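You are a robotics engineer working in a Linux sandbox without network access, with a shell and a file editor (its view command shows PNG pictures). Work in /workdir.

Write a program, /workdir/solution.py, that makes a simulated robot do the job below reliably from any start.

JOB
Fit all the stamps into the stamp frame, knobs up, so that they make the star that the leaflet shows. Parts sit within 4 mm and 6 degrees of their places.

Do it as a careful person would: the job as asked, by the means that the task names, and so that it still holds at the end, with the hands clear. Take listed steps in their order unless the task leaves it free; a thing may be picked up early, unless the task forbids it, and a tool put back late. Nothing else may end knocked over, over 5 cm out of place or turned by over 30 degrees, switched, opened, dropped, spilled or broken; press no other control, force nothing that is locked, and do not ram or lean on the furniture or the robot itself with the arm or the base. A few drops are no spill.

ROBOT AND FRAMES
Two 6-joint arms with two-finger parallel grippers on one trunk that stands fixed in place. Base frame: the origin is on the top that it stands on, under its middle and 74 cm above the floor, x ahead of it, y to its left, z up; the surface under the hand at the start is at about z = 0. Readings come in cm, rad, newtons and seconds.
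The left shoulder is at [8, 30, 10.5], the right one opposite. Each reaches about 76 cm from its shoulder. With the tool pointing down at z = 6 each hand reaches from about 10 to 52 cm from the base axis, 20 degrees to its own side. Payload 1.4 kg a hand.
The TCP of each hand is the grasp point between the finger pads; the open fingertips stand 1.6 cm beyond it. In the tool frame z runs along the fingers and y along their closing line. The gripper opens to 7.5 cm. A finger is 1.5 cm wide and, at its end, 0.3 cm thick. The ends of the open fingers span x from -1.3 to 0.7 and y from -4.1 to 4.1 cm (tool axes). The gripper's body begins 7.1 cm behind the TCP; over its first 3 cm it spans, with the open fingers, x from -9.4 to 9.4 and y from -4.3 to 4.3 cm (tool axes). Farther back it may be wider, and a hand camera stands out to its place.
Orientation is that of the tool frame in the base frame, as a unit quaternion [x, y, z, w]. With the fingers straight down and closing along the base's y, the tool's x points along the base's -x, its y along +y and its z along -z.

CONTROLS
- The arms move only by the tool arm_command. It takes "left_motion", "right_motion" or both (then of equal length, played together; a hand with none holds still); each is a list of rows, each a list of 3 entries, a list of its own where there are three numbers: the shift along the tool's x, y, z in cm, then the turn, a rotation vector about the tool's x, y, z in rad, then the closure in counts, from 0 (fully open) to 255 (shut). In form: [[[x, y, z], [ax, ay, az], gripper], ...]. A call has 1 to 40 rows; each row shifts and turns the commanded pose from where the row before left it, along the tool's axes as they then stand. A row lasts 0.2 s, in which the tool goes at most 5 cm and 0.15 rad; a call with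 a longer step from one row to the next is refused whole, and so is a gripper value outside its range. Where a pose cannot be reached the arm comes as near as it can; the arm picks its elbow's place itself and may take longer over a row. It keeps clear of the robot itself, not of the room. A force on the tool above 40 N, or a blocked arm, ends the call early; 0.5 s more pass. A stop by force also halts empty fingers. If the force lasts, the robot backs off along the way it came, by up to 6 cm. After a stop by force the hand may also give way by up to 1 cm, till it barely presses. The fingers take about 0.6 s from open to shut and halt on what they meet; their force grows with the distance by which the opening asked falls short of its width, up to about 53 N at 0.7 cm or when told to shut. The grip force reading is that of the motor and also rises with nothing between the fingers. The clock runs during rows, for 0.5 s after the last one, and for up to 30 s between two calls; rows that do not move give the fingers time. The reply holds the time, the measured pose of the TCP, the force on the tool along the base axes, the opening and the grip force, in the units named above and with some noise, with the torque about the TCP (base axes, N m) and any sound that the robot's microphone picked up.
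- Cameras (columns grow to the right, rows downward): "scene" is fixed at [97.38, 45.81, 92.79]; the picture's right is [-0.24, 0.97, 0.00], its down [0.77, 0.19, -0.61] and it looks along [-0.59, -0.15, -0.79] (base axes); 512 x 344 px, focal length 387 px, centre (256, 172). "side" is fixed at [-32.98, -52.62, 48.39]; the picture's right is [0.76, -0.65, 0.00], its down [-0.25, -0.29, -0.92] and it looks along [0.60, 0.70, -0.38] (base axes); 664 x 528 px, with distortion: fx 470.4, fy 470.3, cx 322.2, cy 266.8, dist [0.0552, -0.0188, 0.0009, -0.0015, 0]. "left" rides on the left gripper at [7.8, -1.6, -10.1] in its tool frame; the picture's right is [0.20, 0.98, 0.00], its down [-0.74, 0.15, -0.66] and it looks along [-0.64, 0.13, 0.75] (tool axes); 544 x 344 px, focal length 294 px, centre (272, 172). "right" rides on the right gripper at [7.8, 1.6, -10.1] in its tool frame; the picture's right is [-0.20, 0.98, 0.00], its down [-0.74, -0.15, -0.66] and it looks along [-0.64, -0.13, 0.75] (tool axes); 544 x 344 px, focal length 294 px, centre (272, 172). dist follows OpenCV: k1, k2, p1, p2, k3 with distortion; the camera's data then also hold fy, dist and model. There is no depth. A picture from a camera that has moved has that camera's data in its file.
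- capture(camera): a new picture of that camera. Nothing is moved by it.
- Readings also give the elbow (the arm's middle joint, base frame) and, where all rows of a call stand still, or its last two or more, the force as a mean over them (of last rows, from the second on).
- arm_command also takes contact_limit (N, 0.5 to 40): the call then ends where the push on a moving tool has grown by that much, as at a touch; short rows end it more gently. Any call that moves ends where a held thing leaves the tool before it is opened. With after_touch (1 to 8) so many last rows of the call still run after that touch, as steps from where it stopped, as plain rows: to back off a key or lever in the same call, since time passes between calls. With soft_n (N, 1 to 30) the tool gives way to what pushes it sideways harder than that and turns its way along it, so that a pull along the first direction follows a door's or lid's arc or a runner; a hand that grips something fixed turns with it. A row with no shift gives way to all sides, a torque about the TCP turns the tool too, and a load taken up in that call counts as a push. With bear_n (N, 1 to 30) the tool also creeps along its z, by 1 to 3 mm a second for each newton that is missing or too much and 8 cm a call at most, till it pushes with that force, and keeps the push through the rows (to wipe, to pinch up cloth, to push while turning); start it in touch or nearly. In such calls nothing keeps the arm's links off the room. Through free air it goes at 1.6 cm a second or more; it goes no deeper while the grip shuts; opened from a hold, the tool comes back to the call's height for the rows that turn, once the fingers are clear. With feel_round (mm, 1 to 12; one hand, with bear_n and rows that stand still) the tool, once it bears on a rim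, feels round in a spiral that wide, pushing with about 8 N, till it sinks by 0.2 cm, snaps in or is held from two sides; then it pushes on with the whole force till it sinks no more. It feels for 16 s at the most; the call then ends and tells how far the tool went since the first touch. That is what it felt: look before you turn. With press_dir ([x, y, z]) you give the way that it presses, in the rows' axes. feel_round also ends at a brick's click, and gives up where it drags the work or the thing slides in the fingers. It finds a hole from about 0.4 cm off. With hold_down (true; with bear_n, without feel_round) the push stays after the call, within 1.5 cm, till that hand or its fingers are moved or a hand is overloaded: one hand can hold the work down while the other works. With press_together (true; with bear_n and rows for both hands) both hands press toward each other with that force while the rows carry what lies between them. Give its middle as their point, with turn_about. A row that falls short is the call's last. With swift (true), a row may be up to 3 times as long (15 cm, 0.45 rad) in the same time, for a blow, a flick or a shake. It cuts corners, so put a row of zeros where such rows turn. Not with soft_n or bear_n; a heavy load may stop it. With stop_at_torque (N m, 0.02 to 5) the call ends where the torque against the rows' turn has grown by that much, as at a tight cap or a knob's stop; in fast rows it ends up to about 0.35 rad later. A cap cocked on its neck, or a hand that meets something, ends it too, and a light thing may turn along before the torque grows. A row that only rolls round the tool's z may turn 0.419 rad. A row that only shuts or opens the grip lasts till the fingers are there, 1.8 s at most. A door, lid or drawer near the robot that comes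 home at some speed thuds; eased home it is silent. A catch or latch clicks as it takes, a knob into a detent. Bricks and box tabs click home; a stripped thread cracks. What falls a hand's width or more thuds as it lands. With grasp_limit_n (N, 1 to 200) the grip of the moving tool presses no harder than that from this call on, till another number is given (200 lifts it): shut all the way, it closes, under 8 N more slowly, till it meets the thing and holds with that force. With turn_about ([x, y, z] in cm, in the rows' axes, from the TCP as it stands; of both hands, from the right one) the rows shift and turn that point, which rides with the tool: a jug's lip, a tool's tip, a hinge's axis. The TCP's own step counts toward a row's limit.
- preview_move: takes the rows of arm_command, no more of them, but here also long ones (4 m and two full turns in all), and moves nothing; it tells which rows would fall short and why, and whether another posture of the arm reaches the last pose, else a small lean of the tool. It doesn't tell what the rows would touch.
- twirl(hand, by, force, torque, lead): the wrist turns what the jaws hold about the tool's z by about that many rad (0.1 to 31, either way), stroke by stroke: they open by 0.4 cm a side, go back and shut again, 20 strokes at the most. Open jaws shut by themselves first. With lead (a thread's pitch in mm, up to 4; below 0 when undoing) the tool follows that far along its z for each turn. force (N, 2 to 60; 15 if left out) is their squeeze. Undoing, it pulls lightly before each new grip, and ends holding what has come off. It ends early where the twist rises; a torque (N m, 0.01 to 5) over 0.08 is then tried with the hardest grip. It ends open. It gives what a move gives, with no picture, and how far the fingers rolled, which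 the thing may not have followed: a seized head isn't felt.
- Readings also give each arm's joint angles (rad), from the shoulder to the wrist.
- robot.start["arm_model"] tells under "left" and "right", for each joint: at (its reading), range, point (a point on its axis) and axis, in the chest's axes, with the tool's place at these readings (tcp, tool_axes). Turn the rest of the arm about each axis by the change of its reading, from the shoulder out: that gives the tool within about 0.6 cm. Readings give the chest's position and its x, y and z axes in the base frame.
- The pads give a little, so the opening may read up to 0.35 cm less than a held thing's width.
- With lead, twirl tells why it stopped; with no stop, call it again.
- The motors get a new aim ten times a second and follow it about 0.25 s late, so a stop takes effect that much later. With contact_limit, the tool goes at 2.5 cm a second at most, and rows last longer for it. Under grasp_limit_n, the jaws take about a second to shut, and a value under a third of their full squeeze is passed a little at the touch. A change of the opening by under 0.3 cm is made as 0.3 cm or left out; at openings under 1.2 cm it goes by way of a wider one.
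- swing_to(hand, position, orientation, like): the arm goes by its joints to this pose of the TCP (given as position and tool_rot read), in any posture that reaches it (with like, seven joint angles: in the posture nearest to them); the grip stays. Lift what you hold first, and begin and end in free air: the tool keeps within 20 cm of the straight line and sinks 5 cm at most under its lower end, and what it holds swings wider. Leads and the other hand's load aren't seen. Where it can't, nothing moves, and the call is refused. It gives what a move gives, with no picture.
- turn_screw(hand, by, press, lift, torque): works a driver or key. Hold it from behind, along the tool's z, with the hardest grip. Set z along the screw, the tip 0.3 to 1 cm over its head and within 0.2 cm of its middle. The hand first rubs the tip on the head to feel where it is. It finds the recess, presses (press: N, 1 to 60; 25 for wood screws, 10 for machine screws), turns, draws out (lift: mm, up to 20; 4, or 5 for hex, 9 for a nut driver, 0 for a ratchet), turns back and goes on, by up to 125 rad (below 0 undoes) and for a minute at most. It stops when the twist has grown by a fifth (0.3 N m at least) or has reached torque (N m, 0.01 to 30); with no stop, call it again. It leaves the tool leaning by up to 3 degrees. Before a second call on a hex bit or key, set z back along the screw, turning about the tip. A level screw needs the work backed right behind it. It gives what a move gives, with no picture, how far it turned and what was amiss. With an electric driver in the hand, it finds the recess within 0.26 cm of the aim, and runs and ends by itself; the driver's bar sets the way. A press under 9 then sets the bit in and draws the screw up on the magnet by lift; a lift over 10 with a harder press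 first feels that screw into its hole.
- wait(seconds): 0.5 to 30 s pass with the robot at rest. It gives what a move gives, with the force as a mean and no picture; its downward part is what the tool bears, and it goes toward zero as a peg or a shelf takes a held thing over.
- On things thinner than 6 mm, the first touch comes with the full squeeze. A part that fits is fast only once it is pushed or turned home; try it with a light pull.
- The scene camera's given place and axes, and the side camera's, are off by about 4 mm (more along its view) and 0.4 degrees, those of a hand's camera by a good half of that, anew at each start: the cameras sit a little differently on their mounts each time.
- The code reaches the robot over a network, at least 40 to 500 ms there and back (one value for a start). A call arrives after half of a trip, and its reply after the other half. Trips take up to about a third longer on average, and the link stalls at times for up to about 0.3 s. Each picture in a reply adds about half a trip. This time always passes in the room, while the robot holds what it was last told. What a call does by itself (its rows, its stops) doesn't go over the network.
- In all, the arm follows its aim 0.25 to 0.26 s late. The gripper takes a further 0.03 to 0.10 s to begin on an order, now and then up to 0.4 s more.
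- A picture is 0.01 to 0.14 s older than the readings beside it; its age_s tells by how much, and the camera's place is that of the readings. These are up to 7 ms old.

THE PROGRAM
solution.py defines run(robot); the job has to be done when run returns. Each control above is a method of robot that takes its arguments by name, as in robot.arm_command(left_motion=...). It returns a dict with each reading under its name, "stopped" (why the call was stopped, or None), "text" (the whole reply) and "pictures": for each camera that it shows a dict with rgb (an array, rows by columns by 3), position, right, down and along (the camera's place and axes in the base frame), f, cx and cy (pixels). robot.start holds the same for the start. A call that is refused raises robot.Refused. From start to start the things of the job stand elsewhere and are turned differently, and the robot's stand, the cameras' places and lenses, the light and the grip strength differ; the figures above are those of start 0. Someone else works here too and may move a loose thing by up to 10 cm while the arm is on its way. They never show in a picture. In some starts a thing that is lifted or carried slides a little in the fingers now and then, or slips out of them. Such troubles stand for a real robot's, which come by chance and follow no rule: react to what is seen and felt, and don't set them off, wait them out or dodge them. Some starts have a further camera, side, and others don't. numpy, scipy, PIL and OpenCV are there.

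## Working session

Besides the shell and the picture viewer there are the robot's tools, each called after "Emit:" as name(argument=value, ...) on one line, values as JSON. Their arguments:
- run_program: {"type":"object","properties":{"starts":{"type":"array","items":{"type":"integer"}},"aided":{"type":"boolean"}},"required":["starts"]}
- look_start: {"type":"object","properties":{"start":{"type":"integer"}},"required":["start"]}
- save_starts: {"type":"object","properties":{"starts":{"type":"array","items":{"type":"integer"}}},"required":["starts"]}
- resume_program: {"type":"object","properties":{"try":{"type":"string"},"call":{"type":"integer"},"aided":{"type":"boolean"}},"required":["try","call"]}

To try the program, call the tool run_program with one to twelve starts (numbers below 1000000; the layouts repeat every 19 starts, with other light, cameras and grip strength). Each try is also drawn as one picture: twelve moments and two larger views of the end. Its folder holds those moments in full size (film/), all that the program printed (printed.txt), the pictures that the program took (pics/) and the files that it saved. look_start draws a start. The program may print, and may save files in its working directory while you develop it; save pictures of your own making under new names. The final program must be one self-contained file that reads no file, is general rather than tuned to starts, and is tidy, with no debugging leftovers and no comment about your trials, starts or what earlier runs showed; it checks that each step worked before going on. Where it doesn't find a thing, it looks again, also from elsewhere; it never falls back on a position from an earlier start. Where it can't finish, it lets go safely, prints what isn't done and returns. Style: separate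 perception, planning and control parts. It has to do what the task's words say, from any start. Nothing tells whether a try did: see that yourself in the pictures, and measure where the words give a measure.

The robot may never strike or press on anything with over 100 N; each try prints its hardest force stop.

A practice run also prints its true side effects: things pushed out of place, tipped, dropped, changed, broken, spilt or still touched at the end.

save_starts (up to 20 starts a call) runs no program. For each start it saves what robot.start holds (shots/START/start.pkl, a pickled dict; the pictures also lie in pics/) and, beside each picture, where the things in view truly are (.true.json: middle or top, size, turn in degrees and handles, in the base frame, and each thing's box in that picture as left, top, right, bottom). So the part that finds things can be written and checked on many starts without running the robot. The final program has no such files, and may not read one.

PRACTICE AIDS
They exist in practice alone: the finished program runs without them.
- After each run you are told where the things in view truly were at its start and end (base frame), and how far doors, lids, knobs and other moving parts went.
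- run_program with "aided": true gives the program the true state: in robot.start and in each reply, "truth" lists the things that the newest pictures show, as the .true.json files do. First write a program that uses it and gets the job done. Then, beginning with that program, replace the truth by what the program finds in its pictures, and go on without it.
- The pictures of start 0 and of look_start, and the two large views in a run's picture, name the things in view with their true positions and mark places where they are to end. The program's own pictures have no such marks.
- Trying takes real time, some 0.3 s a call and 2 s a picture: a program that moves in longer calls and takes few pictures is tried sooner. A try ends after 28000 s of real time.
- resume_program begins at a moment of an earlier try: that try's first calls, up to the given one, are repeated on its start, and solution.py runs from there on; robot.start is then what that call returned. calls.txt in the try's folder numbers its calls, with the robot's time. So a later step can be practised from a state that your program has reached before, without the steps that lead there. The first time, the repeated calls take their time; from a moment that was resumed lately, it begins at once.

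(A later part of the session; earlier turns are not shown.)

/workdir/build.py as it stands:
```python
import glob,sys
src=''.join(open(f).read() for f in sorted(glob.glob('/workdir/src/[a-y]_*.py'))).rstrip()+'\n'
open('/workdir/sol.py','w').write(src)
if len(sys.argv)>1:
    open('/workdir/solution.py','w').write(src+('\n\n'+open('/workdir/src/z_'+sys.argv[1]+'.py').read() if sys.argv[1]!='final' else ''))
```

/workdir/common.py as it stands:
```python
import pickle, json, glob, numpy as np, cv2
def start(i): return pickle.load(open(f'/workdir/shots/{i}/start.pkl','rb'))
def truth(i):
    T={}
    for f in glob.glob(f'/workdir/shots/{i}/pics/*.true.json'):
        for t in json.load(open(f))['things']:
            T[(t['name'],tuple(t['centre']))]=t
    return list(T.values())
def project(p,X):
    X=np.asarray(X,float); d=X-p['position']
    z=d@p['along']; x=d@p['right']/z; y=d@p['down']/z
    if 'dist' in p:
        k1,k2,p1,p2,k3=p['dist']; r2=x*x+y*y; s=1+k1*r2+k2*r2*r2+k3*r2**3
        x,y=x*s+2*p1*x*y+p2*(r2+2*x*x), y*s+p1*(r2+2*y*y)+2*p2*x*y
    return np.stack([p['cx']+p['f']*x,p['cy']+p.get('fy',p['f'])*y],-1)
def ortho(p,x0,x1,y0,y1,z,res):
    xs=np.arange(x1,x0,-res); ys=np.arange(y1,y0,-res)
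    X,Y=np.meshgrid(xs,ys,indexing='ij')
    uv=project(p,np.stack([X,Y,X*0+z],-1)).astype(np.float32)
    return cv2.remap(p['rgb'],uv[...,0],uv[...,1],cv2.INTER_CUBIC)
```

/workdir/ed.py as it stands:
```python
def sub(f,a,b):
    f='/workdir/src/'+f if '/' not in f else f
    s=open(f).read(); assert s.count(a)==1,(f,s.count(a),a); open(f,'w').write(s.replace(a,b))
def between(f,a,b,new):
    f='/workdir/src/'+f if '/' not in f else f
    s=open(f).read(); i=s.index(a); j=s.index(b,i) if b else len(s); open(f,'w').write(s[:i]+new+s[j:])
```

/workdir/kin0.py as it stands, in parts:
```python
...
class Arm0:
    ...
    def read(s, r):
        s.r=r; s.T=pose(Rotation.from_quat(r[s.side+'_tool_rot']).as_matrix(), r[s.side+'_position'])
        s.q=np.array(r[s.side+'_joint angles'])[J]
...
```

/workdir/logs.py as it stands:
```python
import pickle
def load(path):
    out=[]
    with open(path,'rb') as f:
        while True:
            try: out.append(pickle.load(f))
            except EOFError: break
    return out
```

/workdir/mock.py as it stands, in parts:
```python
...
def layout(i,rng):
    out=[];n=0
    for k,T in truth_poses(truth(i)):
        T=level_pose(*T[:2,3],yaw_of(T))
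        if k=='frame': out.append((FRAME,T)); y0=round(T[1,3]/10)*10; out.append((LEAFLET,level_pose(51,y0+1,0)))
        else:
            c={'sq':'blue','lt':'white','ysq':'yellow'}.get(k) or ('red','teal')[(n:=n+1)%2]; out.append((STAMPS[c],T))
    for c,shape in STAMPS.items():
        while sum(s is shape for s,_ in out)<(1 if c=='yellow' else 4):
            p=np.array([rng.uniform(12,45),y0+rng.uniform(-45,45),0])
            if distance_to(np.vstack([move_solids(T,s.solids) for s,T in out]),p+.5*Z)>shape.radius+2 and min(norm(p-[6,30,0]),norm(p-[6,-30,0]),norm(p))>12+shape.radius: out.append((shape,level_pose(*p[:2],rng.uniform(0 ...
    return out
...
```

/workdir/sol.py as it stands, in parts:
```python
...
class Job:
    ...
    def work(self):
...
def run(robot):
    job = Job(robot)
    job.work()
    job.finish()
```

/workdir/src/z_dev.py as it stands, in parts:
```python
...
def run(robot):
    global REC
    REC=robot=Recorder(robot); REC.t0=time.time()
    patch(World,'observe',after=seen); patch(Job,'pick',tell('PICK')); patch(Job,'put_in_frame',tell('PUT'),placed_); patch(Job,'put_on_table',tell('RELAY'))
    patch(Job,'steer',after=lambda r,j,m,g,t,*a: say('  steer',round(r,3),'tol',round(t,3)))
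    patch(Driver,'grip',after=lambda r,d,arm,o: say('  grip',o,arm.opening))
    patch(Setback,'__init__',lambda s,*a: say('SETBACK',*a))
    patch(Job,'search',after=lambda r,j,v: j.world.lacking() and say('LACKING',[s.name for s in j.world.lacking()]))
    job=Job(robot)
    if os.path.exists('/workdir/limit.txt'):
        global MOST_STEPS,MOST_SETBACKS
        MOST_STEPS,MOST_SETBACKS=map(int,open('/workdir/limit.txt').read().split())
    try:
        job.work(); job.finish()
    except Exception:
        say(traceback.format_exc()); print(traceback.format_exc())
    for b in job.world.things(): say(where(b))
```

View /workdir/start0/pics/000_scene.png

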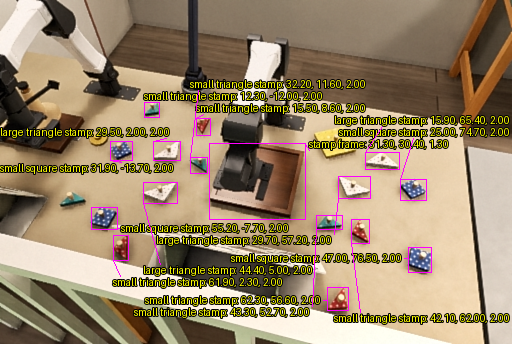

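```bash
cd /workdir && python - <<'E'
from ed import *
between('z_dev.py',"    if os.path.exists('/workdir/limit.txt'):","    try:\n        job.work()","")
open('build.py','w').write('''import glob,sys
src=''.join(open(f).read() for f in sorted(glob.glob('/workdir/src/[a-y]_*.py'))).rstrip()+'\\n'
open('/workdir/sol.py','w').write(src)
if len(sys.argv)>1:
    open('/workdir/solution.py','w').write(src+('\\n\\n'+open('/workdir/src/z_'+sys.argv[1]+'.py').read()+'\\n'.join(sys.argv[2:])+'\\n' if sys.argv[1]!='final' else ''))
''')
sub('/workdir/mock.py','''            p=np.array([rng.uniform(12,45),y0+rng.uniform(-45,45),0])''','''            p=np.array([rng.uniform(10,52),y0+rng.uniform(-52,52),0])''')
E
python build.py dev MOST_STEPS=6 MOST_SETBACKS=3
```

```text
(no output)
```

Emit:
run_program(starts=[10,3], aided=true)

```text
start 10: the program ran to its end; ended at 222 s after 184 calls; force stops 0; side effects: none; picture: runs/006_start10/film.png
truly, at the start (base frame, cm): stamp frame middle [31.3, -19.6, 1.3], turned -90.0 degrees; small square stamp middle [20.0, -67.4, 2.0], turned 26.0 degrees; small square stamp middle [46.4, 31.3, 2.0], turned -173.0 degrees; small square stamp middle [38.9, -70.3, 2.0], turned 83.0 degrees; small square stamp middle [48.2, 16.2, 2.0], turned -77.0 degrees; large triangle stamp middle [37.7, -53.4, 2.0], turned -65.0 degrees; large triangle stamp middle [11.1, 5.9, 2.0], turned 50.0 degrees; large triangle stamp middle [39.2, -40.6, 2.0], turned 52.0 degrees; large triangle stamp middle [36.7, -0.5, 2.0], turned -92.0 degrees; small triangle stamp middle [28.6, -46.5, 2.0], turned -172.0 degrees; small triangle stamp middle [27.6, 15.7, 2.0], turned 41.0 degrees; small triangle stamp middle [17.0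, -37.6, 2.0], turned -147.0 degrees; small triangle stamp middle [38.7, 11.7, 2.0], turned -130.0 degrees; small triangle stamp middle [52.1, -47.0, 2.0], turned -60.0 degrees; small triangle stamp middle [11.4, -51.9, 2.0], turned -179.0 degrees; small triangle stamp middle [44.3, 2.7, 2.0], turned 57.0 degrees
truly, at the end (base frame, cm): stamp frame middle [31.3, -19.6, 1.3], turned -90.0 degrees; small square stamp middle [23.8, -12.0, 3.6], turned 92.0 degrees; small square stamp middle [38.8, -11.9, 3.6], turned 90.0 degrees; small square stamp middle [38.9, -70.3, 2.0], turned 83.0 degrees; small square stamp middle [38.8, -27.0, 3.6], turned -180.0 degrees; large triangle stamp middle [37.7, -53.4, 2.0], turned -65.0 degrees; large triangle stamp middle [11.1, 5.9, 2.0], turned 50.0 degrees; large triangle stamp middle [39.2, -40.6, 2.0], turned 52.0 degrees; large triangle stamp middle [36.7, -0.5, 2.0], turned -92.0 degrees; small triangle stamp middle [28.6, -46.5, 2.0], turned -172.0 degrees; small triangle stamp middle [27.6, 15.7, 2.0], turned 41.0 degrees; small triangle stamp middle [17.0, -37.6, 2.0], turned -147.0 degrees; small triangle stamp middle [38.7, 11.7, 2.0], turned -130.0 degrees; small triangle stamp middle [52.1, -47.0, 2.0], turned -60.0 degrees; small triangle stamp middle [11.4, -51.9, 2.0], turned -179.0 degrees; small triangle stamp middle [44.3, 2.7, 2.0], turned 57.0 degrees
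Not in place: blue, blue, white, white, white, white, red, red, red, red, teal, teal, teal, teal, yellow

start 3: the program ran to its end; ended at 101 s after 82 calls; force stops 0; side effects: qs corner3 is still touched; picture: runs/006_start3/film.png
truly, at the start (base frame, cm): stamp frame middle [30.8, 20.0, 1.3], turned -89.0 degrees; small square stamp middle [27.9, -11.2, 2.0], turned 167.0 degrees; small square stamp middle [50.2, 61.8, 2.0], turned 158.0 degrees; small square stamp middle [57.0, -10.0, 2.0], turned 28.0 degrees; small square stamp middle [40.6, 52.2, 2.0], turned 162.0 degrees; large triangle stamp middle [10.4, 4.3, 2.0], turned 111.0 degrees; large triangle stamp middle [38.5, 40.5, 2.0], turned -99.0 degrees; large triangle stamp middle [44.0, -0.5, 2.0], turned 82.0 degrees; large triangle stamp middle [11.0, 51.0, 2.0], turned 70.0 degrees; small triangle stamp middle [37.2, -21.2, 2.0], turned -149.0 degrees; small triangle stamp middle [21.1, 63.3, 2.0], turned 97.0 degrees; small triangle stamp middle [25.0, -21.4, 2.0], turned 140.0 degrees; small triangle stamp middle [54.4, 51.8, 2.0], turned 175.0 degrees; small triangle stamp middle [41.8, -12.6, 2.0], turned 26.0 degrees; small triangle stamp middle [47.4, -26.3, 2.0], turned -61.0 degrees; small triangle stamp middle [37.4, 62.7, 2.0], turned 138.0 degrees
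truly, at the end (base frame, cm): stamp frame middle [30.8, 20.0, 1.3], turned -89.0 degrees; small square stamp middle [27.9, -11.2, 2.0], turned 167.0 degrees; small square stamp middle [50.2, 61.8, 2.0], turned 158.0 degrees; small square stamp middle [57.0, -10.0, 2.0], turned 28.0 degrees; small square stamp middle [13.1, 44.4, 10.8], turned -161.0 degrees; large triangle stamp middle [10.4, 4.3, 2.0], turned 111.0 degrees; large triangle stamp middle [38.5, 40.5, 2.0], turned -99.0 degrees; large triangle stamp middle [44.0, -0.5, 2.0], turned 82.0 degrees; large triangle stamp middle [11.0, 51.0, 2.0], turned 70.0 degrees; small triangle stamp middle [37.2, -21.2, 2.0], turned -149.0 degrees; small triangle stamp middle [21.1, 63.3, 2.0], turned 97.0 degrees; small triangle stamp middle [25.0, -21.4, 2.0], turned 140.0 degrees; small triangle stamp middle [54.4, 51.8, 2.0], turned 175.0 degrees; small triangle stamp middle [41.8, -12.6, 2.0], turned 26.0 degrees; small triangle stamp middle [47.4, -26.3, 2.0], turned -61.0 degrees; small triangle stamp middle [37.4, 62.7, 2.0], turned 138.0 degrees
Setback: the stamp has caught on an edge
Setback: the stamp has caught on an edge
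Setback: the stamp has caught on an edge
Setback: the stamp has caught on an edge
Not in place: blue, blue, blue, blue, white, white, white, white, red, red, red, red, teal, teal, teal, teal, yellow
```

```bash
cd /workdir; cut -c1-220 runs/006_start3/trace.txt | head -60; echo; cut -c1-220 runs/006_start10/trace.txt | head -110
```

```text
[0 0s 1]   look l [18.64 61.84 11.18] fi*94 bl*85 wh*93 re*81 te*81 |   
[0 0s 2]   look r [ 40.6  -29.28  11.83] fi*87 bl*87 te*89 te*74 |   
[2 4s 5]   look l [28.31 57.57 14.94] te88 re90 bl87 |   
[4 9s 10]   look l [40.87  0.55 13.76] te80 bl87 te81 le*90 wh*94 re*70 |   
[7 15s 14]   look l [26.13  2.36 14.77] wh81 te85 re93 te82 le81 bl*85 re*71 |   
[9 18s 18]   look l [32.38 31.49 13.89] wh87 bl85 le81 bl*78 re*79 |   
[11 21s 20]   look l [34.67 50.46 15.14] bl81 te73 bl90 re77 re80 |   
[13 27s 24]   look l [ 19.34 -10.66  13.74] re78 bl75 re88 te86 te83 bl84 |   
[15 30s 27]   look l [10.35 16.63 13.39] re84 le83 wh*92 |   
[17 32s 29]   look l [12.76 16.99 13.  ] wh94 bl88 re79 le79 |   
[19 35s 32]   look l [19.3  30.22 12.95] re74 te80 le74 wh*76 ye*89 |   
[21 38s 34]   look l [16.88 35.64 12.9 ] ye73 wh78 wh93 bl89 re81 |   
[23 41s 36]   look l [44.16 48.66 14.06] re84 bl90 bl92 te87 |   
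[25 43s 38]   look l [18.27 50.59 13.96] wh87 te89 bl89 bl86 |   
[28 47s 40]   look r [ 48.46 -24.28  13.74] bl87 |   
[30 50s 43]   look r [ 17.89 -24.73  12.9 ] re87 bl68 re80 te83 wh86 te*86 |   
[32 52s 44]   look r [ 23.76 -16.22  13.86] re91 re77 te80 te86 te88 wh84 bl82 bl75 fr*74 |   
[34 54s 46]   look r [23.88  0.83 14.9 ] fr70 te87 wh66 wh90 ye67 wh75 le80 |   
[34 54s 46] PICK left blue#144(39.9,52.1,-0.01,-17/0.0) tilt 10 cost 0.26 -> [-7.62 -7.62]
[37 61s 52]   look l [37.1  51.07 10.92] fi89 bl86 te77 bl85 re87 |   
[39 62s 53]   look l [39.41 52.04  6.28] fi93 bl84 bl89 te89 re72 |   
[41 65s 55]   grip 0 1.24
[43 67s 57]   look l [39.5  51.86  9.89] blH85 te88 re77 |  blue#144(39.8,52.1,6.46,-17/0.4) [-0.26  0.05  0.78]
[43 67s 57] PUT left blue#144(39.8,52.1,6.46,-17/0.4) tilt 9 cost 0.1 -> [-7.62 -7.62]
[45 71s 61]   look l [21.4  12.6  10.44] fr86 blH86 te74 wh84 bl85 re63 re86 le75 |  blue#144(21.5,12.5,7.01,-89/3.7) [-0.26  0.05  0.77]
[49 74s 65]   look l [23.18 11.07  6.32] fr84 blH85 te76 bl82 re71 re78 te56 le73 |  blue#144(23.5,10.9,2.92,-88/0.1) [-0.25  0.05  0.75]
[49 74s 65]   steer 0.145 tol 0.179
[51 75s 67]   look l [23.25 11.02  5.77] fr71 blH89 te78 bl81 re72 re77 le74 |  blue#144(23.6,10.8,2.38,-88/0.2) [-0.25  0.04  0.75]
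[51 75s 67] SETBACK the stamp has caught on an edge
[53 77s 69]   look l [23.08 11.23 10.29] fr74 blH90 te73 bl80 re66 re88 te78 le80 |  blue#144(23.4,11.0,6.88,-88/0.3) [-0.28  0.05  0.77]
[53 77s 69] PUT left blue#144(23.4,11.0,6.88,-88/0.3) tilt 10 cost 0.09 -> [-7.62 -7.62]
[55 78s 71]   look l [21.17 13.   10.78] fr84 blH86 te76 wh88 bl81 re68 re83 te61 le74 |  blue#144(21.3,12.9,7.37,-88/3.7) [-0.27  0.05  0.75]
[58 81s 73]   look l [23.01 11.14  6.33] fr80 blH86 te77 bl80 re77 re78 le68 |  blue#144(23.3,11.0,2.68,-89/0.3) [-0.16  0.03  1.  ]
[61 82s 75]   look l [23.11 11.16  6.47] fr78 blH84 te78 bl78 re75 re78 le69 |  blue#144(23.4,10.9,2.70,-88/0.2) [-0.17  0.04  1.11]
[61 82s 75]   steer 0.074 tol 0.179
[63 84s 77]   look l [23.31 11.05  6.19] fr73 blH89 te83 bl85 re74 re81 te67 le70 |  blue#144(23.6,10.8,2.39,-88/0.7) [-0.18  0.04  1.15]
[63 84s 77] SETBACK the stamp has caught on an edge
[65 85s 79]   look l [23.28 11.12 10.31] fr75 blH87 te77 bl83 re68 re82 te70 le78 |  blue#144(23.6,10.8,6.48,-88/1.0) [-0.2   0.05  1.18]
[65 85s 79] PUT left blue#144(23.6,10.8,6.48,-88/1.0) tilt 9 cost 0.1 -> [-7.62 -7.62]
[67 86s 81]   look l [21.3  12.92 10.53] fr83 blH88 te77 wh84 bl82 re63 re88 le74 |  blue#144(21.5,12.8,6.67,-88/3.3) [-0.21  0.05  1.19]
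[70 89s 84]   look l [23.07 11.25  6.67] fr77 blH87 te77 bl79 re73 re87 le74 |  blue#144(23.4,11.0,2.83,-89/0.2) [-0.19  0.05  1.18]
[70 89s 84]   steer 0.133 tol 0.179
[72 90s 86]   look l [23.09 11.22  6.21] fr77 blH87 te78 bl80 re72 re76 le71 |  blue#144(23.4,11.0,2.38,-89/0.1) [-0.19  0.05  1.18]
[72 90s 86] SETBACK the stamp has caught on an edge
[74 91s 87]   look l [23.06 11.29 10.41] fr76 blH85 te80 bl83 re69 re80 te75 le78 |  blue#144(23.4,11.1,6.58,-88/0.3) [-0.2   0.06  1.18]
[74 91s 87] PUT left blue#144(23.4,11.1,6.58,-88/0.3) tilt 9 cost 0.1 -> [-7.62 -7.62]
[76 93s 89]   look l [21.31 12.69 10.57] fr87 blH90 te74 wh85 bl79 re66 re86 le78 |  blue#144(21.5,12.6,6.71,-88/3.5) [-0.21  0.06  1.2 ]
[79 95s 92]   look l [23.02 11.16  6.63] fr75 blH90 te75 bl75 re68 re78 le74 |  blue#144(23.3,11.0,2.79,-89/0.3) [-0.2   0.05  1.18]
[79 95s 92]   steer 0.147 tol 0.179
[81 96s 94]   look l [23.02 11.16  6.19] fr78 blH85 te81 bl79 re78 re78 le70 |  blue#144(23.4,11.0,2.36,-89/0.1) [-0.2   0.06  1.18]
[81 96s 94] SETBACK the stamp has caught on an edge
[82 101s 98] frame#180(30.6,18.5,-0.02,2/0.1)
[82 101s 98] leaflet#114(52.4,18.8,-0.00,-0/0.0)
[82 101s 98] blue#72(49.3,61.7,0.00,-21/0.0)
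[82 101s 98] white#78(37.0,40.6,0.01,-98/0.0)
[82 101s 98] red#84(21.3,62.3,-0.00,-127/0.0)
[82 101s 98] teal#90(37.8,62.6,-0.01,-86/0.0)
[82 101s 98] blue#96(56.9,-9.8,0.01,29/0.1)
[82 101s 98] teal#102(41.4,-13.6,-0.00,162/0.0)
[82 101s 98] teal#108(46.4,-25.8,-0.00,74/0.0)

[0 0s 1]   look l [39.81 29.49 12.55] fi*89 bl*94 bl*89 |   
[0 0s 2]   look r [ 20.32 -52.12  11.66] fi*91 bl*96 wh*93 |   
[2 3s 4]   look l [39.06 21.95 14.74] bl84 bl86 te*95 |   
[4 5s 7]   look l [36.38 17.12 14.87] bl93 te95 bl89 le*87 wh*92 re*95 |   
[7 10s 11]   look l [28.97 17.53 14.19] re87 wh95 te89 bl85 le85 re*86 ye*99 |   
[9 12s 13]   look l [23.54 15.55 14.08] re86 ye98 wh91 bl76 te96 bl86 le99 |   
[12 18s 17]   look r [ 23.04 -57.97  15.34] bl94 wh90 te*84 |   
[14 21s 19]   look r [ 40.35 -58.41  13.88] te91 bl*88 |   
[16 24s 22]   look r [ 25.97 -42.38  14.09] wh77 bl92 bl86 le100 wh*89 re*92 |   
[18 26s 24]   look r [ 29.44 -38.78  13.82] re91 wh95 wh91 bl86 bl87 le100 te*91 |   
[20 29s 26]   look r [ 35.24 -48.53  14.96] wh89 wh92 te88 bl85 bl85 |   
[22 33s 29]   look r [ 18.07 -20.31  12.92] ye100 le80 fr*82 wh*94 |   
[24 35s 31]   look r [ 17.56 -10.24  13.7 ] fr75 ye93 wh99 wh89 te95 re84 bl82 le88 |   
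[26 38s 33]   look r [13.86 11.72 13.84] re94 bl91 |   
[28 43s 37]   look r [ 14.44 -39.51  13.04] re82 fr80 wh92 bl96 te63 le100 re*96 te*92 |   
[30 45s 39]   look r [ 19.92 -31.06  13.  ] fr82 re94 re94 te96 bl83 bl90 le79 |   
[30 45s 39] PICK right blue#84(19.9,-67.5,0.00,25/0.0) tilt 10 cost 0.46 -> [-7.62  7.62]
[32 49s 41]   look r [ 16.96 -66.77  10.69] fi91 bl92 bl92 wh83 te84 |   
[34 50s 43]   look r [ 19.27 -67.64   6.5 ] fi88 bl88 bl82 wh84 te74 |   
[36 53s 45]   grip 0 1.26
[38 55s 47]   look r [ 19.65 -67.32   9.91] blH81 wh86 te81 |  blue#84(19.8,-67.4,6.62,25/0.4) [-0.12 -0.01  0.62]
[38 55s 47] PUT right blue#84(19.8,-67.4,6.62,25/0.4) tilt 10 cost 0.09 -> [-7.62  7.62]
[40 60s 52]   look r [ 22.42 -14.43  10.55] fr77 blH81 ye97 wh95 re85 le74 |  blue#84(22.4,-14.5,7.30,90/4.3) [-0.1  -0.02  0.57]
[43 62s 55]   look r [ 23.75 -12.53   6.01] fr77 blH83 ye92 re78 le72 |  blue#84(23.8,-12.4,2.81,90/0.5) [-0.08 -0.02  0.52]
[45 64s 57]   look r [ 23.91 -12.45   6.16] fr77 blH84 ye92 re76 le71 |  blue#84(24.0,-12.3,2.97,90/0.2) [-0.08 -0.02  0.52]
[45 64s 57]   steer 0.038 tol 0.179
[47 65s 59]   look r [ 23.86 -12.44   5.06] fr78 blH83 ye96 re74 le66 |  blue#84(24.0,-12.3,1.86,90/0.5) [-0.08 -0.03  0.52]
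[52 69s 64]   look r [ 23.74 -12.25   4.81] fr80 blH64 ye96 re74 le72 |  blue#84(23.9,-12.1,1.63,90/0.2) [-0.08 -0.03  0.51]
[57 73s 69]   look r [ 23.71 -12.21   4.82] fr79 blH70 ye98 re77 le71 |  blue#84(23.8,-12.1,1.66,91/0.4) [-0.07 -0.02  0.48]
[57 73s 69]   steer 0.223 tol 0.07
[58 75s 71]   grip 2.6 2.55
[60 77s 72]   look r [ 21.72 -14.29  10.16] fi85 fr79 bl76 ye95 wh87 wh95 re77 le76 |   
[60 77s 72] PLACED blue off [ 0.29 -0.04] 1.7 of 1
[60 77s 72] PICK left blue#72(46.6,31.1,-0.00,7/0.0) tilt 10 cost 1.69 -> [16.   -1.38]
[63 84s 77]   look l [43.39 31.11 10.67] fi93 bl94 bl91 |   
[65 86s 78]   look l [46.38 31.02  6.61] fi93 bl92 bl93 |   
[67 89s 80]   grip 0 1.26
[69 91s 83]   look l [46.31 31.06  9.68] blH91 bl90 |  blue#72(46.4,31.1,6.27,7/1.3) [-0.08  0.05  0.73]
[69 91s 83] RELAY left blue#72(46.4,31.1,6.27,7/1.3) tilt 11 cost 1.51 -> [16.   -1.39]
[71 94s 87]   look l [14.88  1.22 10.46] blH90 fr90 ye98 wh88 te94 re77 le87 |  blue#72(14.9,1.3,7.08,-60/4.6) [-0.08  0.05  0.7 ]
[74 98s 90]   look l [15.84 -1.21  3.38] blH92 fr90 ye92 wh89 re61 le96 |  blue#72(16.0,-1.4,-0.00,-59/0.3) [-0.09  0.04  0.71]
[74 98s 90]   steer 0.089 tol 0.15
[75 100s 92]   grip 2.6 2.55
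[77 102s 93]   look l [14.76  1.52 10.53] fi82 bl95 fr89 bl80 ye96 wh87 te89 le90 |   
[77 102s 93] PICK right blue#72(15.9,-1.4,-0.00,-59/0.0) tilt 10 cost 0.23 -> [7.62 7.62]
[80 111s 99]   look r [14.79 -3.91 10.33] fi94 bl83 wh94 ye99 fr82 bl85 re85 wh89 te87 le96 |   
[82 113s 101]   look r [15.59 -1.5   6.32] fi93 bl81 wh96 ye98 re69 wh94 te78 |   
[84 116s 103]   grip 0 1.26
[86 118s 105]   look r [15.66 -1.56  9.92] blH80 wh97 ye94 bl81 wh89 re84 te80 bl88 |  blue#72(15.7,-1.4,6.64,-59/0.8) [-0.06 -0.05  0.59]
[86 118s 105] PUT right blue#72(15.7,-1.4,6.64,-59/0.8) tilt 10 cost 0.11 -> [7.62 7.62]
[88 120s 108]   look r [ 36.37 -13.76  10.46] fr90 blH79 wh94 te96 ye100 re83 bl84 le76 |  blue#72(36.3,-13.9,7.21,-90/4.2) [-0.05 -0.04  0.56]
[91 123s 111]   look r [ 38.54 -12.51   6.17] fr93 blH83 te85 wh92 re69 bl78 le70 |  blue#72(38.6,-12.5,2.96,-90/0.7) [-0.05 -0.02  0.53]
[91 123s 111]   steer 0.142 tol 0.179
[93 125s 113]   look r [ 38.67 -12.41   5.14] fr96 blH85 te83 wh91 re60 bl79 le70 |  blue#72(38.8,-12.4,1.94,-90/0.4) [-0.04 -0.01  0.51]
[98 128s 118]   look r [ 38.9  -12.22   4.76] fr96 blH84 te85 wh91 re61 bl74 le68 |  blue#72(39.0,-12.2,1.59,-92/0.3) [-0.03 -0.01  0.49]
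[103 132s 123]   look r [ 38.92 -12.22   4.75] fr95 blH85 te82 wh90 re62 bl74 |  blue#72(39.0,-12.2,1.57,-92/0.1) [-0.04 -0.02  0.5 ]
[103 132s 123]   steer 0.168 tol 0.07
[104 134s 125]   grip 2.6 2.55
[106 136s 127]   look r [ 36.83 -13.63   9.78] fr96 bl89 wh92 te88 ye94 re83 bl86 le74 |   
[106 136s 127] PLACED blue off [ 0.08 -0.06] -1.6 of 2
[106 136s 127] PICK left blue#78(48.4,15.9,-0.01,12/0.1) tilt 10 cost 1.69 -> [16.   -1.42]
[109 144s 132]   look l [45.58 16.99 10.94] fi95 bl89 te92 le93 |   
[111 145s 133]   look l [48.04 16.14  6.25] fi95 bl90 te77 le81 |   
[113 148s 135]   grip 0 1.26
[115 149s 138]   look l [48.04 15.97 10.87] blH95 te97 le93 |  blue#78(48.3,15.9,7.49,12/1.9) [-0.06  0.12  0.7 ]
[115 149s 138] RELAY left blue#78(48.3,15.9,7.49,12/1.9) tilt 10 cost 1.36 -> [16.   -1.56]
[117 153s 142]   look l [14.73  0.5  10.3 ] blH92 fr96 ye97 wh84 te95 re76 le85 bl81 |  blue#78(14.8,0.6,6.91,-40/4.3) [-0.06  0.13  0.7 ]
[120 156s 146]   look l [15.73 -1.56  3.47] blH93 fr88 ye93 wh88 bl75 le91 |  blue#78(15.9,-1.7,0.09,-40/0.4) [-0.06  0.12  0.7 ]
[120 156s 146]   steer 0.149 tol 0.15
[121 157s 147]   grip 2.6 2.55
[123 159s 148]   look l [14.77  0.84 10.46] bl92 fr94 bl69 ye97 wh87 te94 le91 |   
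[123 159s 148] PICK right blue#72(39.6,-12.6,1.26,-92/0.1) tilt 10 cost 0.25 -> [7.62 7.62]
[126 168s 154]   look r [ 37.15 -13.91  10.3 ] fr94 wh93 te95 re64 le85 bl85 |   
[128 169s 156]   look r [ 39.28 -12.27   7.41] fr97 bl87 te93 wh91 le80 |   
[130 172s 158]   grip 0 1.26
[132 173s 160]   look r [ 38.91 -12.24   9.67] fr93 blH92 te91 wh98 re73 le75 |  blue#72(39.0,-12.2,6.67,-90/1.8) [-0.   -0.11  0.3 ]
[132 173s 160] PUT right blue#72(39.0,-12.2,6.67,-90/1.8) tilt 9 cost 0.11 -> [7.62 7.62]
[134 175s 162]   look r [ 36.27 -12.95  10.48] fr90 blH91 wh94 te97 ye96 re79 le83 |  blue#72(36.2,-13.1,7.50,-90/3.9) [ 0.   -0.11  0.29]
[137 177s 166]   look r [ 38.62 -12.2    5.9 ] fr95 blH90 te83 wh93 le80 |  blue#72(38.7,-12.3,2.94,-90/0.2) [ 0.01 -0.1   0.26]
[139 178s 167]   look r [ 38.63 -12.22   5.79] fr94 blH90 te83 wh95 le81 |  blue#72(38.7,-12.3,2.84,-90/0.1) [ 0.01 -0.09  0.25]
[139 178s 167]   steer 0.148 tol 0.179
[141 180s 169]   look r [ 38.54 -12.32   4.66] fr96 blH88 te89 wh93 le82 |  blue#72(38.6,-12.4,1.71,-90/0.3) [ 0.   -0.09  0.26]
[146 184s 174]   look r [ 38.88 -12.13   4.62] fr96 blH89 te83 wh92 le80 |  blue#72(39.0,-12.2,1.66,-90/0.1) [-0.   -0.09  0.27]
[151 187s 179]   look r [ 38.9  -12.12   4.62] fr96 blH89 te80 wh95 le80 |  blue#72(39.0,-12.2,1.66,-90/0.0) [ 0.   -0.09  0.27]
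[151 187s 179]   steer 0.151 tol 0.07
[152 189s 180]   grip 2.6 2.55
[154 191s 182]   look r [ 36.81 -13.     9.76] fr95 bl88 wh95 te94 re74 le79 |   
[154 191s 182] PLACED blue off [0.   0.07] -0.2 of 2
[154 191s 182] PICK right blue#78(15.8,-1.7,-0.00,-39/0.0) tilt 10 cost 0.23 -> [ 7.62 -7.62]
[156 194s 184]   look r [14.81 -4.13  9.94] bl93 wh96 ye97 fr88 bl90 re79 wh89 te90 le89 |   
[158 195s 186]   look r [15.73 -1.6   6.14] bl94 wh93 ye95 re69 bl70 wh93 te66 |   
[161 199s 188]   grip 0 1.26
[163 200s 191]   look r [15.91 -1.94  9.94] blH92 wh96 ye95 fr96 bl82 wh89 re86 te86 le93 |  blue#78(16.0,-1.8,6.75,-39/0.9) [-0.15 -0.02  0.52]
[163 200s 191] PUT right blue#78(16.0,-1.8,6.75,-39/0.9) tilt 11 cost 0.09 -> [ 7.62 -7.62]
[165 204s 195]   look r [ 35.67 -28.    10.31] fr84 blH93 wh89 bl94 te86 le89 |  blue#78(35.7,-28.0,7.14,-91/4.1) [-0.13 -0.02  0.49]
[168 206s 198]   look r [ 38.47 -27.29   5.95] fr81 blH93 wh89 bl87 te83 le82 |  blue#78(38.7,-27.2,2.82,-91/0.3) [-0.11 -0.02  0.46]
[168 206s 198]   steer 0.119 tol 0.179
[170 208s 199]   look r [ 38.43 -27.13   4.86] fr82 blH93 wh92 bl85 te80 le81 |  blue#78(38.6,-27.1,1.74,-90/0.2) [-0.11 -0.01  0.45]
[175 212s 204]   look r [ 38.74 -27.29   4.64] fr83 blH93 wh96 bl87 te73 le83 |  blue#78(38.9,-27.2,1.52,-90/0.3) [-0.12 -0.01  0.45]
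[180 215s 209]   look r [ 38.74 -27.31   4.65] fr83 blH91 wh96 bl90 te72 le84 |  blue#78(38.9,-27.3,1.53,-90/0.3) [-0.12 -0.01  0.45]
[180 215s 209]   steer 0.3 tol 0.07
[181 217s 211]   grip 2.6 2.52
[183 219s 213]   look r [ 36.14 -28.62  10.13] fr84 bl91 wh89 bl96 te86 le87 |   
[183 219s 213] PLACED blue off [0.02 0.36] 0.4 of 2
[184 222s 215] frame#162(31.3,-19.8,0.03,-0/0.1)
[184 222s 215] leaflet#102(51.5,-17.6,-0.00,6/0.2)
[184 222s 215] blue#72(39.1,-12.0,1.31,-91/0.1)
[184 222s 215] blue#78(39.0,-27.2,1.26,-90/0.1)
[184 222s 215] blue#84(24.1,-12.1,1.34,91/0.1)
[184 222s 215] white#90(36.9,-53.9,0.01,-65/0.1)
```

```bash
cd /workdir && cat > ov.py <<'E'
import sys,cv2,numpy as np
run=sys.argv[1]; ims=[]
for n in sys.argv[2:]:
    im=cv2.imread(f'runs/{run}/ov/{int(n):04d}.jpg'); cv2.putText(im,n,(5,20),0,.7,(255,0,255),2); ims.append(im)
if len(ims)>4: ims=[cv2.resize(i,None,fx=.7,fy=.7,interpolation=cv2.INTER_AREA) for i in ims]
c=1 if len(ims)==1 else 2 if len(ims)<=4 else 3
while len(ims)%c: ims.append(ims[0]*0)
cv2.imwrite('v/a.png',np.vstack([np.hstack(ims[k:k+c]) for k in range(0,len(ims),c)]))
E
python ov.py 006_start3 32 34 45 51
```

```text
(no output)
```

View /workdir/v/a.png

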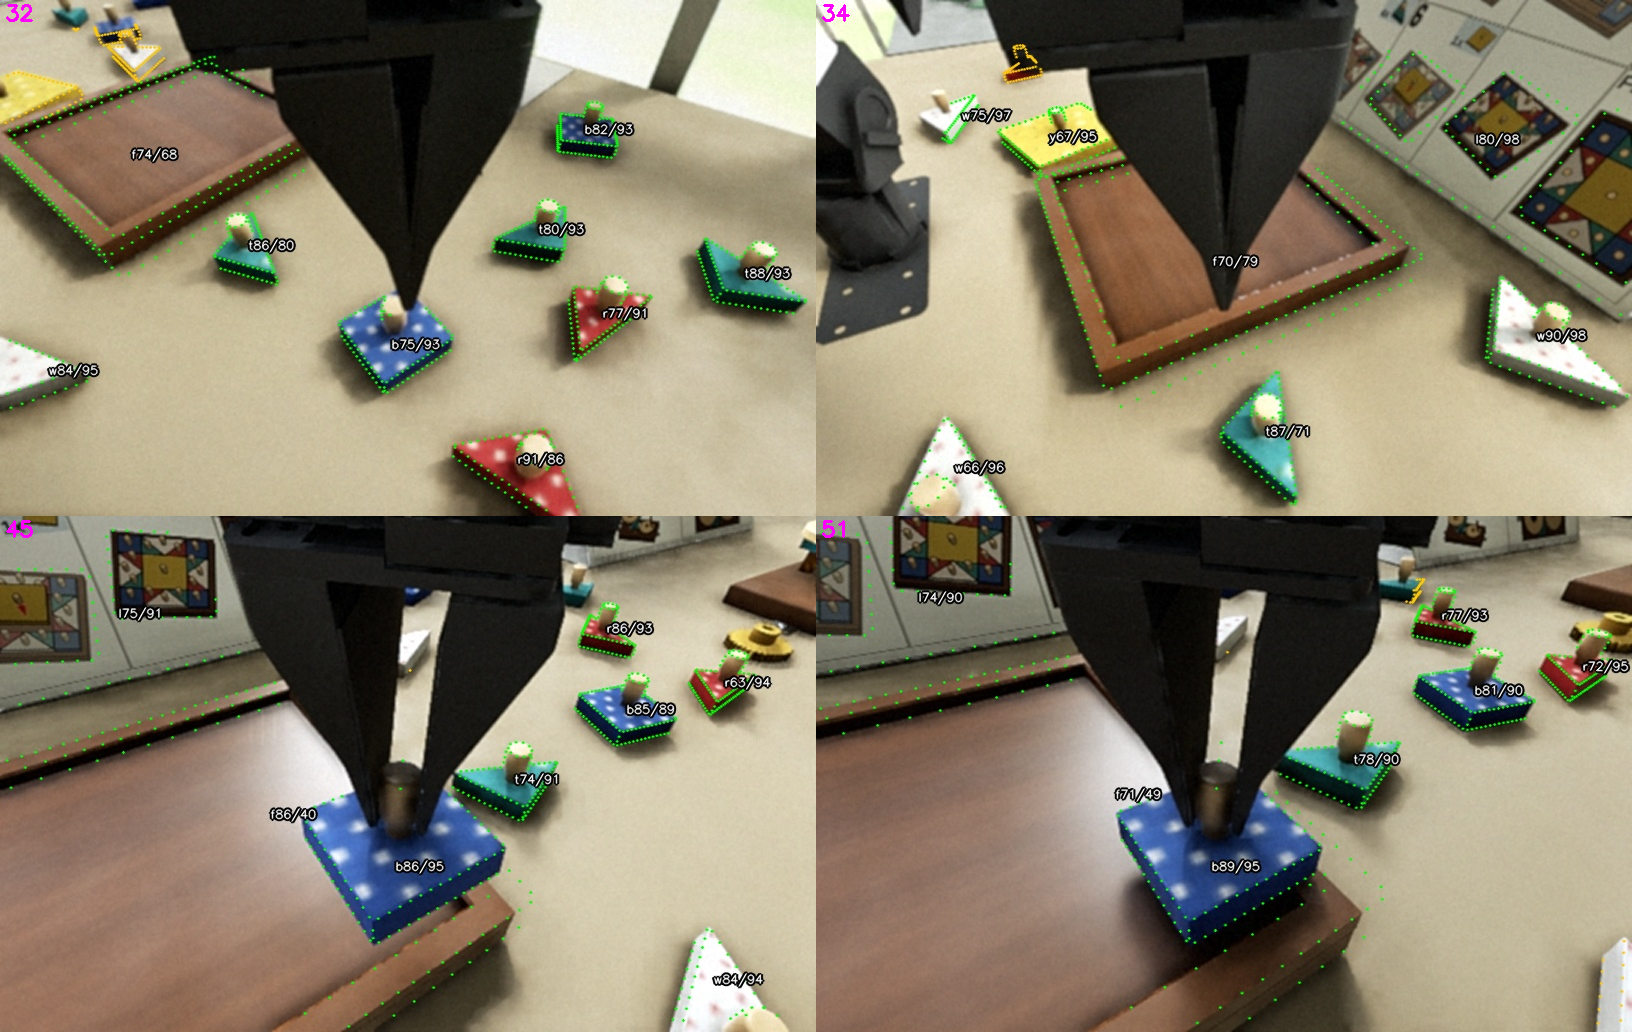

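```bash
cd /workdir && python - <<'E'
from common import *
from logs import load
for i in (3,10,0):
  for t in truth(i)[:2]+truth(i)[5:6]+truth(i)[-1:]: print({k:v for k,v in t.items() if k!='box'})
L=load('runs/006_start10/log.pkl')
for k in (183,):
    for t in L[k][2]['truth'][:5]: print(t)
import cv2
ims=[]
for run,k,box in (('006_start10',57,(150,40,400,240)),('006_start10',183,(150,40,400,240)),('006_start3',45,(150,0,400,200)),('006_start10',88,(150,0,400,200))):
    L=load(f'runs/{run}/log.pkl'); p=list(L[k][2]['pictures'].values())[0]['rgb'][...,::-1]
    x0,y0,x1,y1=box; im=cv2.resize(p[y0:y1,x0:x1][::-1,::-1],None,fx=3.2,fy=3.2,interpolation=cv2.INTER_CUBIC); ims.append((255*(im/255)**.7).astype(np.uint8))
cv2.imwrite('v/a.png',np.vstack([np.hstack(ims[:2]),np.hstack(ims[2:])]))
E
```

```text
{'name': 'stamp frame', 'centre': [30.8, 20.0, 1.3], 'size': [23.2, 23.2, 2.5], 'yaw': -89.0, 'tilt': 0, 'foot_top_z': [0.0, 2.5]}
{'name': 'small square stamp', 'centre': [27.9, -11.2, 2.0], 'size': [5.0, 5.0, 4.0], 'yaw': 167.0, 'tilt': 0, 'foot_top_z': [0.0, 4.0]}
{'name': 'large triangle stamp', 'centre': [10.4, 4.3, 2.0], 'size': [9.9, 5.0, 4.0], 'yaw': 111.0, 'tilt': 0, 'foot_top_z': [0.0, 4.0]}
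{'name': 'small triangle stamp', 'centre': [37.4, 62.7, 2.0], 'size': [4.9, 4.9, 4.0], 'yaw': 138.0, 'tilt': 0, 'foot_top_z': [0.0, 4.0]}
{'name': 'stamp frame', 'centre': [31.3, -19.6, 1.3], 'size': [23.2, 23.2, 2.5], 'yaw': -90.0, 'tilt': 0, 'foot_top_z': [0.0, 2.5]}
{'name': 'small square stamp', 'centre': [20.0, -67.4, 2.0], 'size': [5.0, 5.0, 4.0], 'yaw': 26.0, 'tilt': 0, 'foot_top_z': [0.0, 4.0]}
{'name': 'large triangle stamp', 'centre': [37.7, -53.4, 2.0], 'size': [9.9, 5.0, 4.0], 'yaw': -65.0, 'tilt': 0, 'foot_top_z': [0.0, 4.0]}
{'name': 'small triangle stamp', 'centre': [44.3, 2.7, 2.0], 'size': [4.9, 4.9, 4.0], 'yaw': 57.0, 'tilt': 0, 'foot_top_z': [0.0, 4.0]}
{'name': 'stamp frame', 'centre': [31.3, 30.4, 1.3], 'size': [23.2, 23.2, 2.5], 'yaw': -90.0, 'tilt': 0, 'foot_top_z': [0.0, 2.5]}
{'name': 'small square stamp', 'centre': [55.2, -7.7, 2.0], 'size': [5.0, 5.0, 4.0], 'yaw': -1.0, 'tilt': 0, 'foot_top_z': [0.0, 4.0]}
{'name': 'large triangle stamp', 'centre': [29.5, 2.0, 2.0], 'size': [9.9, 5.0, 4.0], 'yaw': -32.0, 'tilt': 0, 'foot_top_z': [0.0, 4.0]}
{'name': 'small triangle stamp', 'centre': [43.3, 52.7, 2.0], 'size': [4.9, 4.9, 4.0], 'yaw': -25.0, 'tilt': 0, 'foot_top_z': [0.0, 4.0]}
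{'name': 'stamp frame', 'centre': [31.3, -19.6, 1.3], 'size': [23.2, 23.2, 2.5], 'yaw': -90.0, 'tilt': 0, 'foot_top_z': [0.0, 2.5]}
{'name': 'small square stamp', 'centre': [23.8, -12.0, 3.6], 'size': [5.0, 5.0, 4.0], 'yaw': 92.0, 'tilt': 0, 'foot_top_z': [1.6, 5.6]}
{'name': 'small square stamp', 'centre': [38.8, -11.9, 3.6], 'size': [5.0, 5.0, 4.0], 'yaw': 90.0, 'tilt': 0, 'foot_top_z': [1.6, 5.6]}
{'name': 'small square stamp', 'centre': [38.9, -70.3, 2.0], 'size': [5.0, 5.0, 4.0], 'yaw': 83.0, 'tilt': 0, 'foot_top_z': [0.0, 4.0]}
{'name': 'small square stamp', 'centre': [38.8, -27.0, 3.6], 'size': [5.0, 5.0, 4.0], 'yaw': -180.0, 'tilt': 0, 'foot_top_z': [1.6, 5.6]}
```

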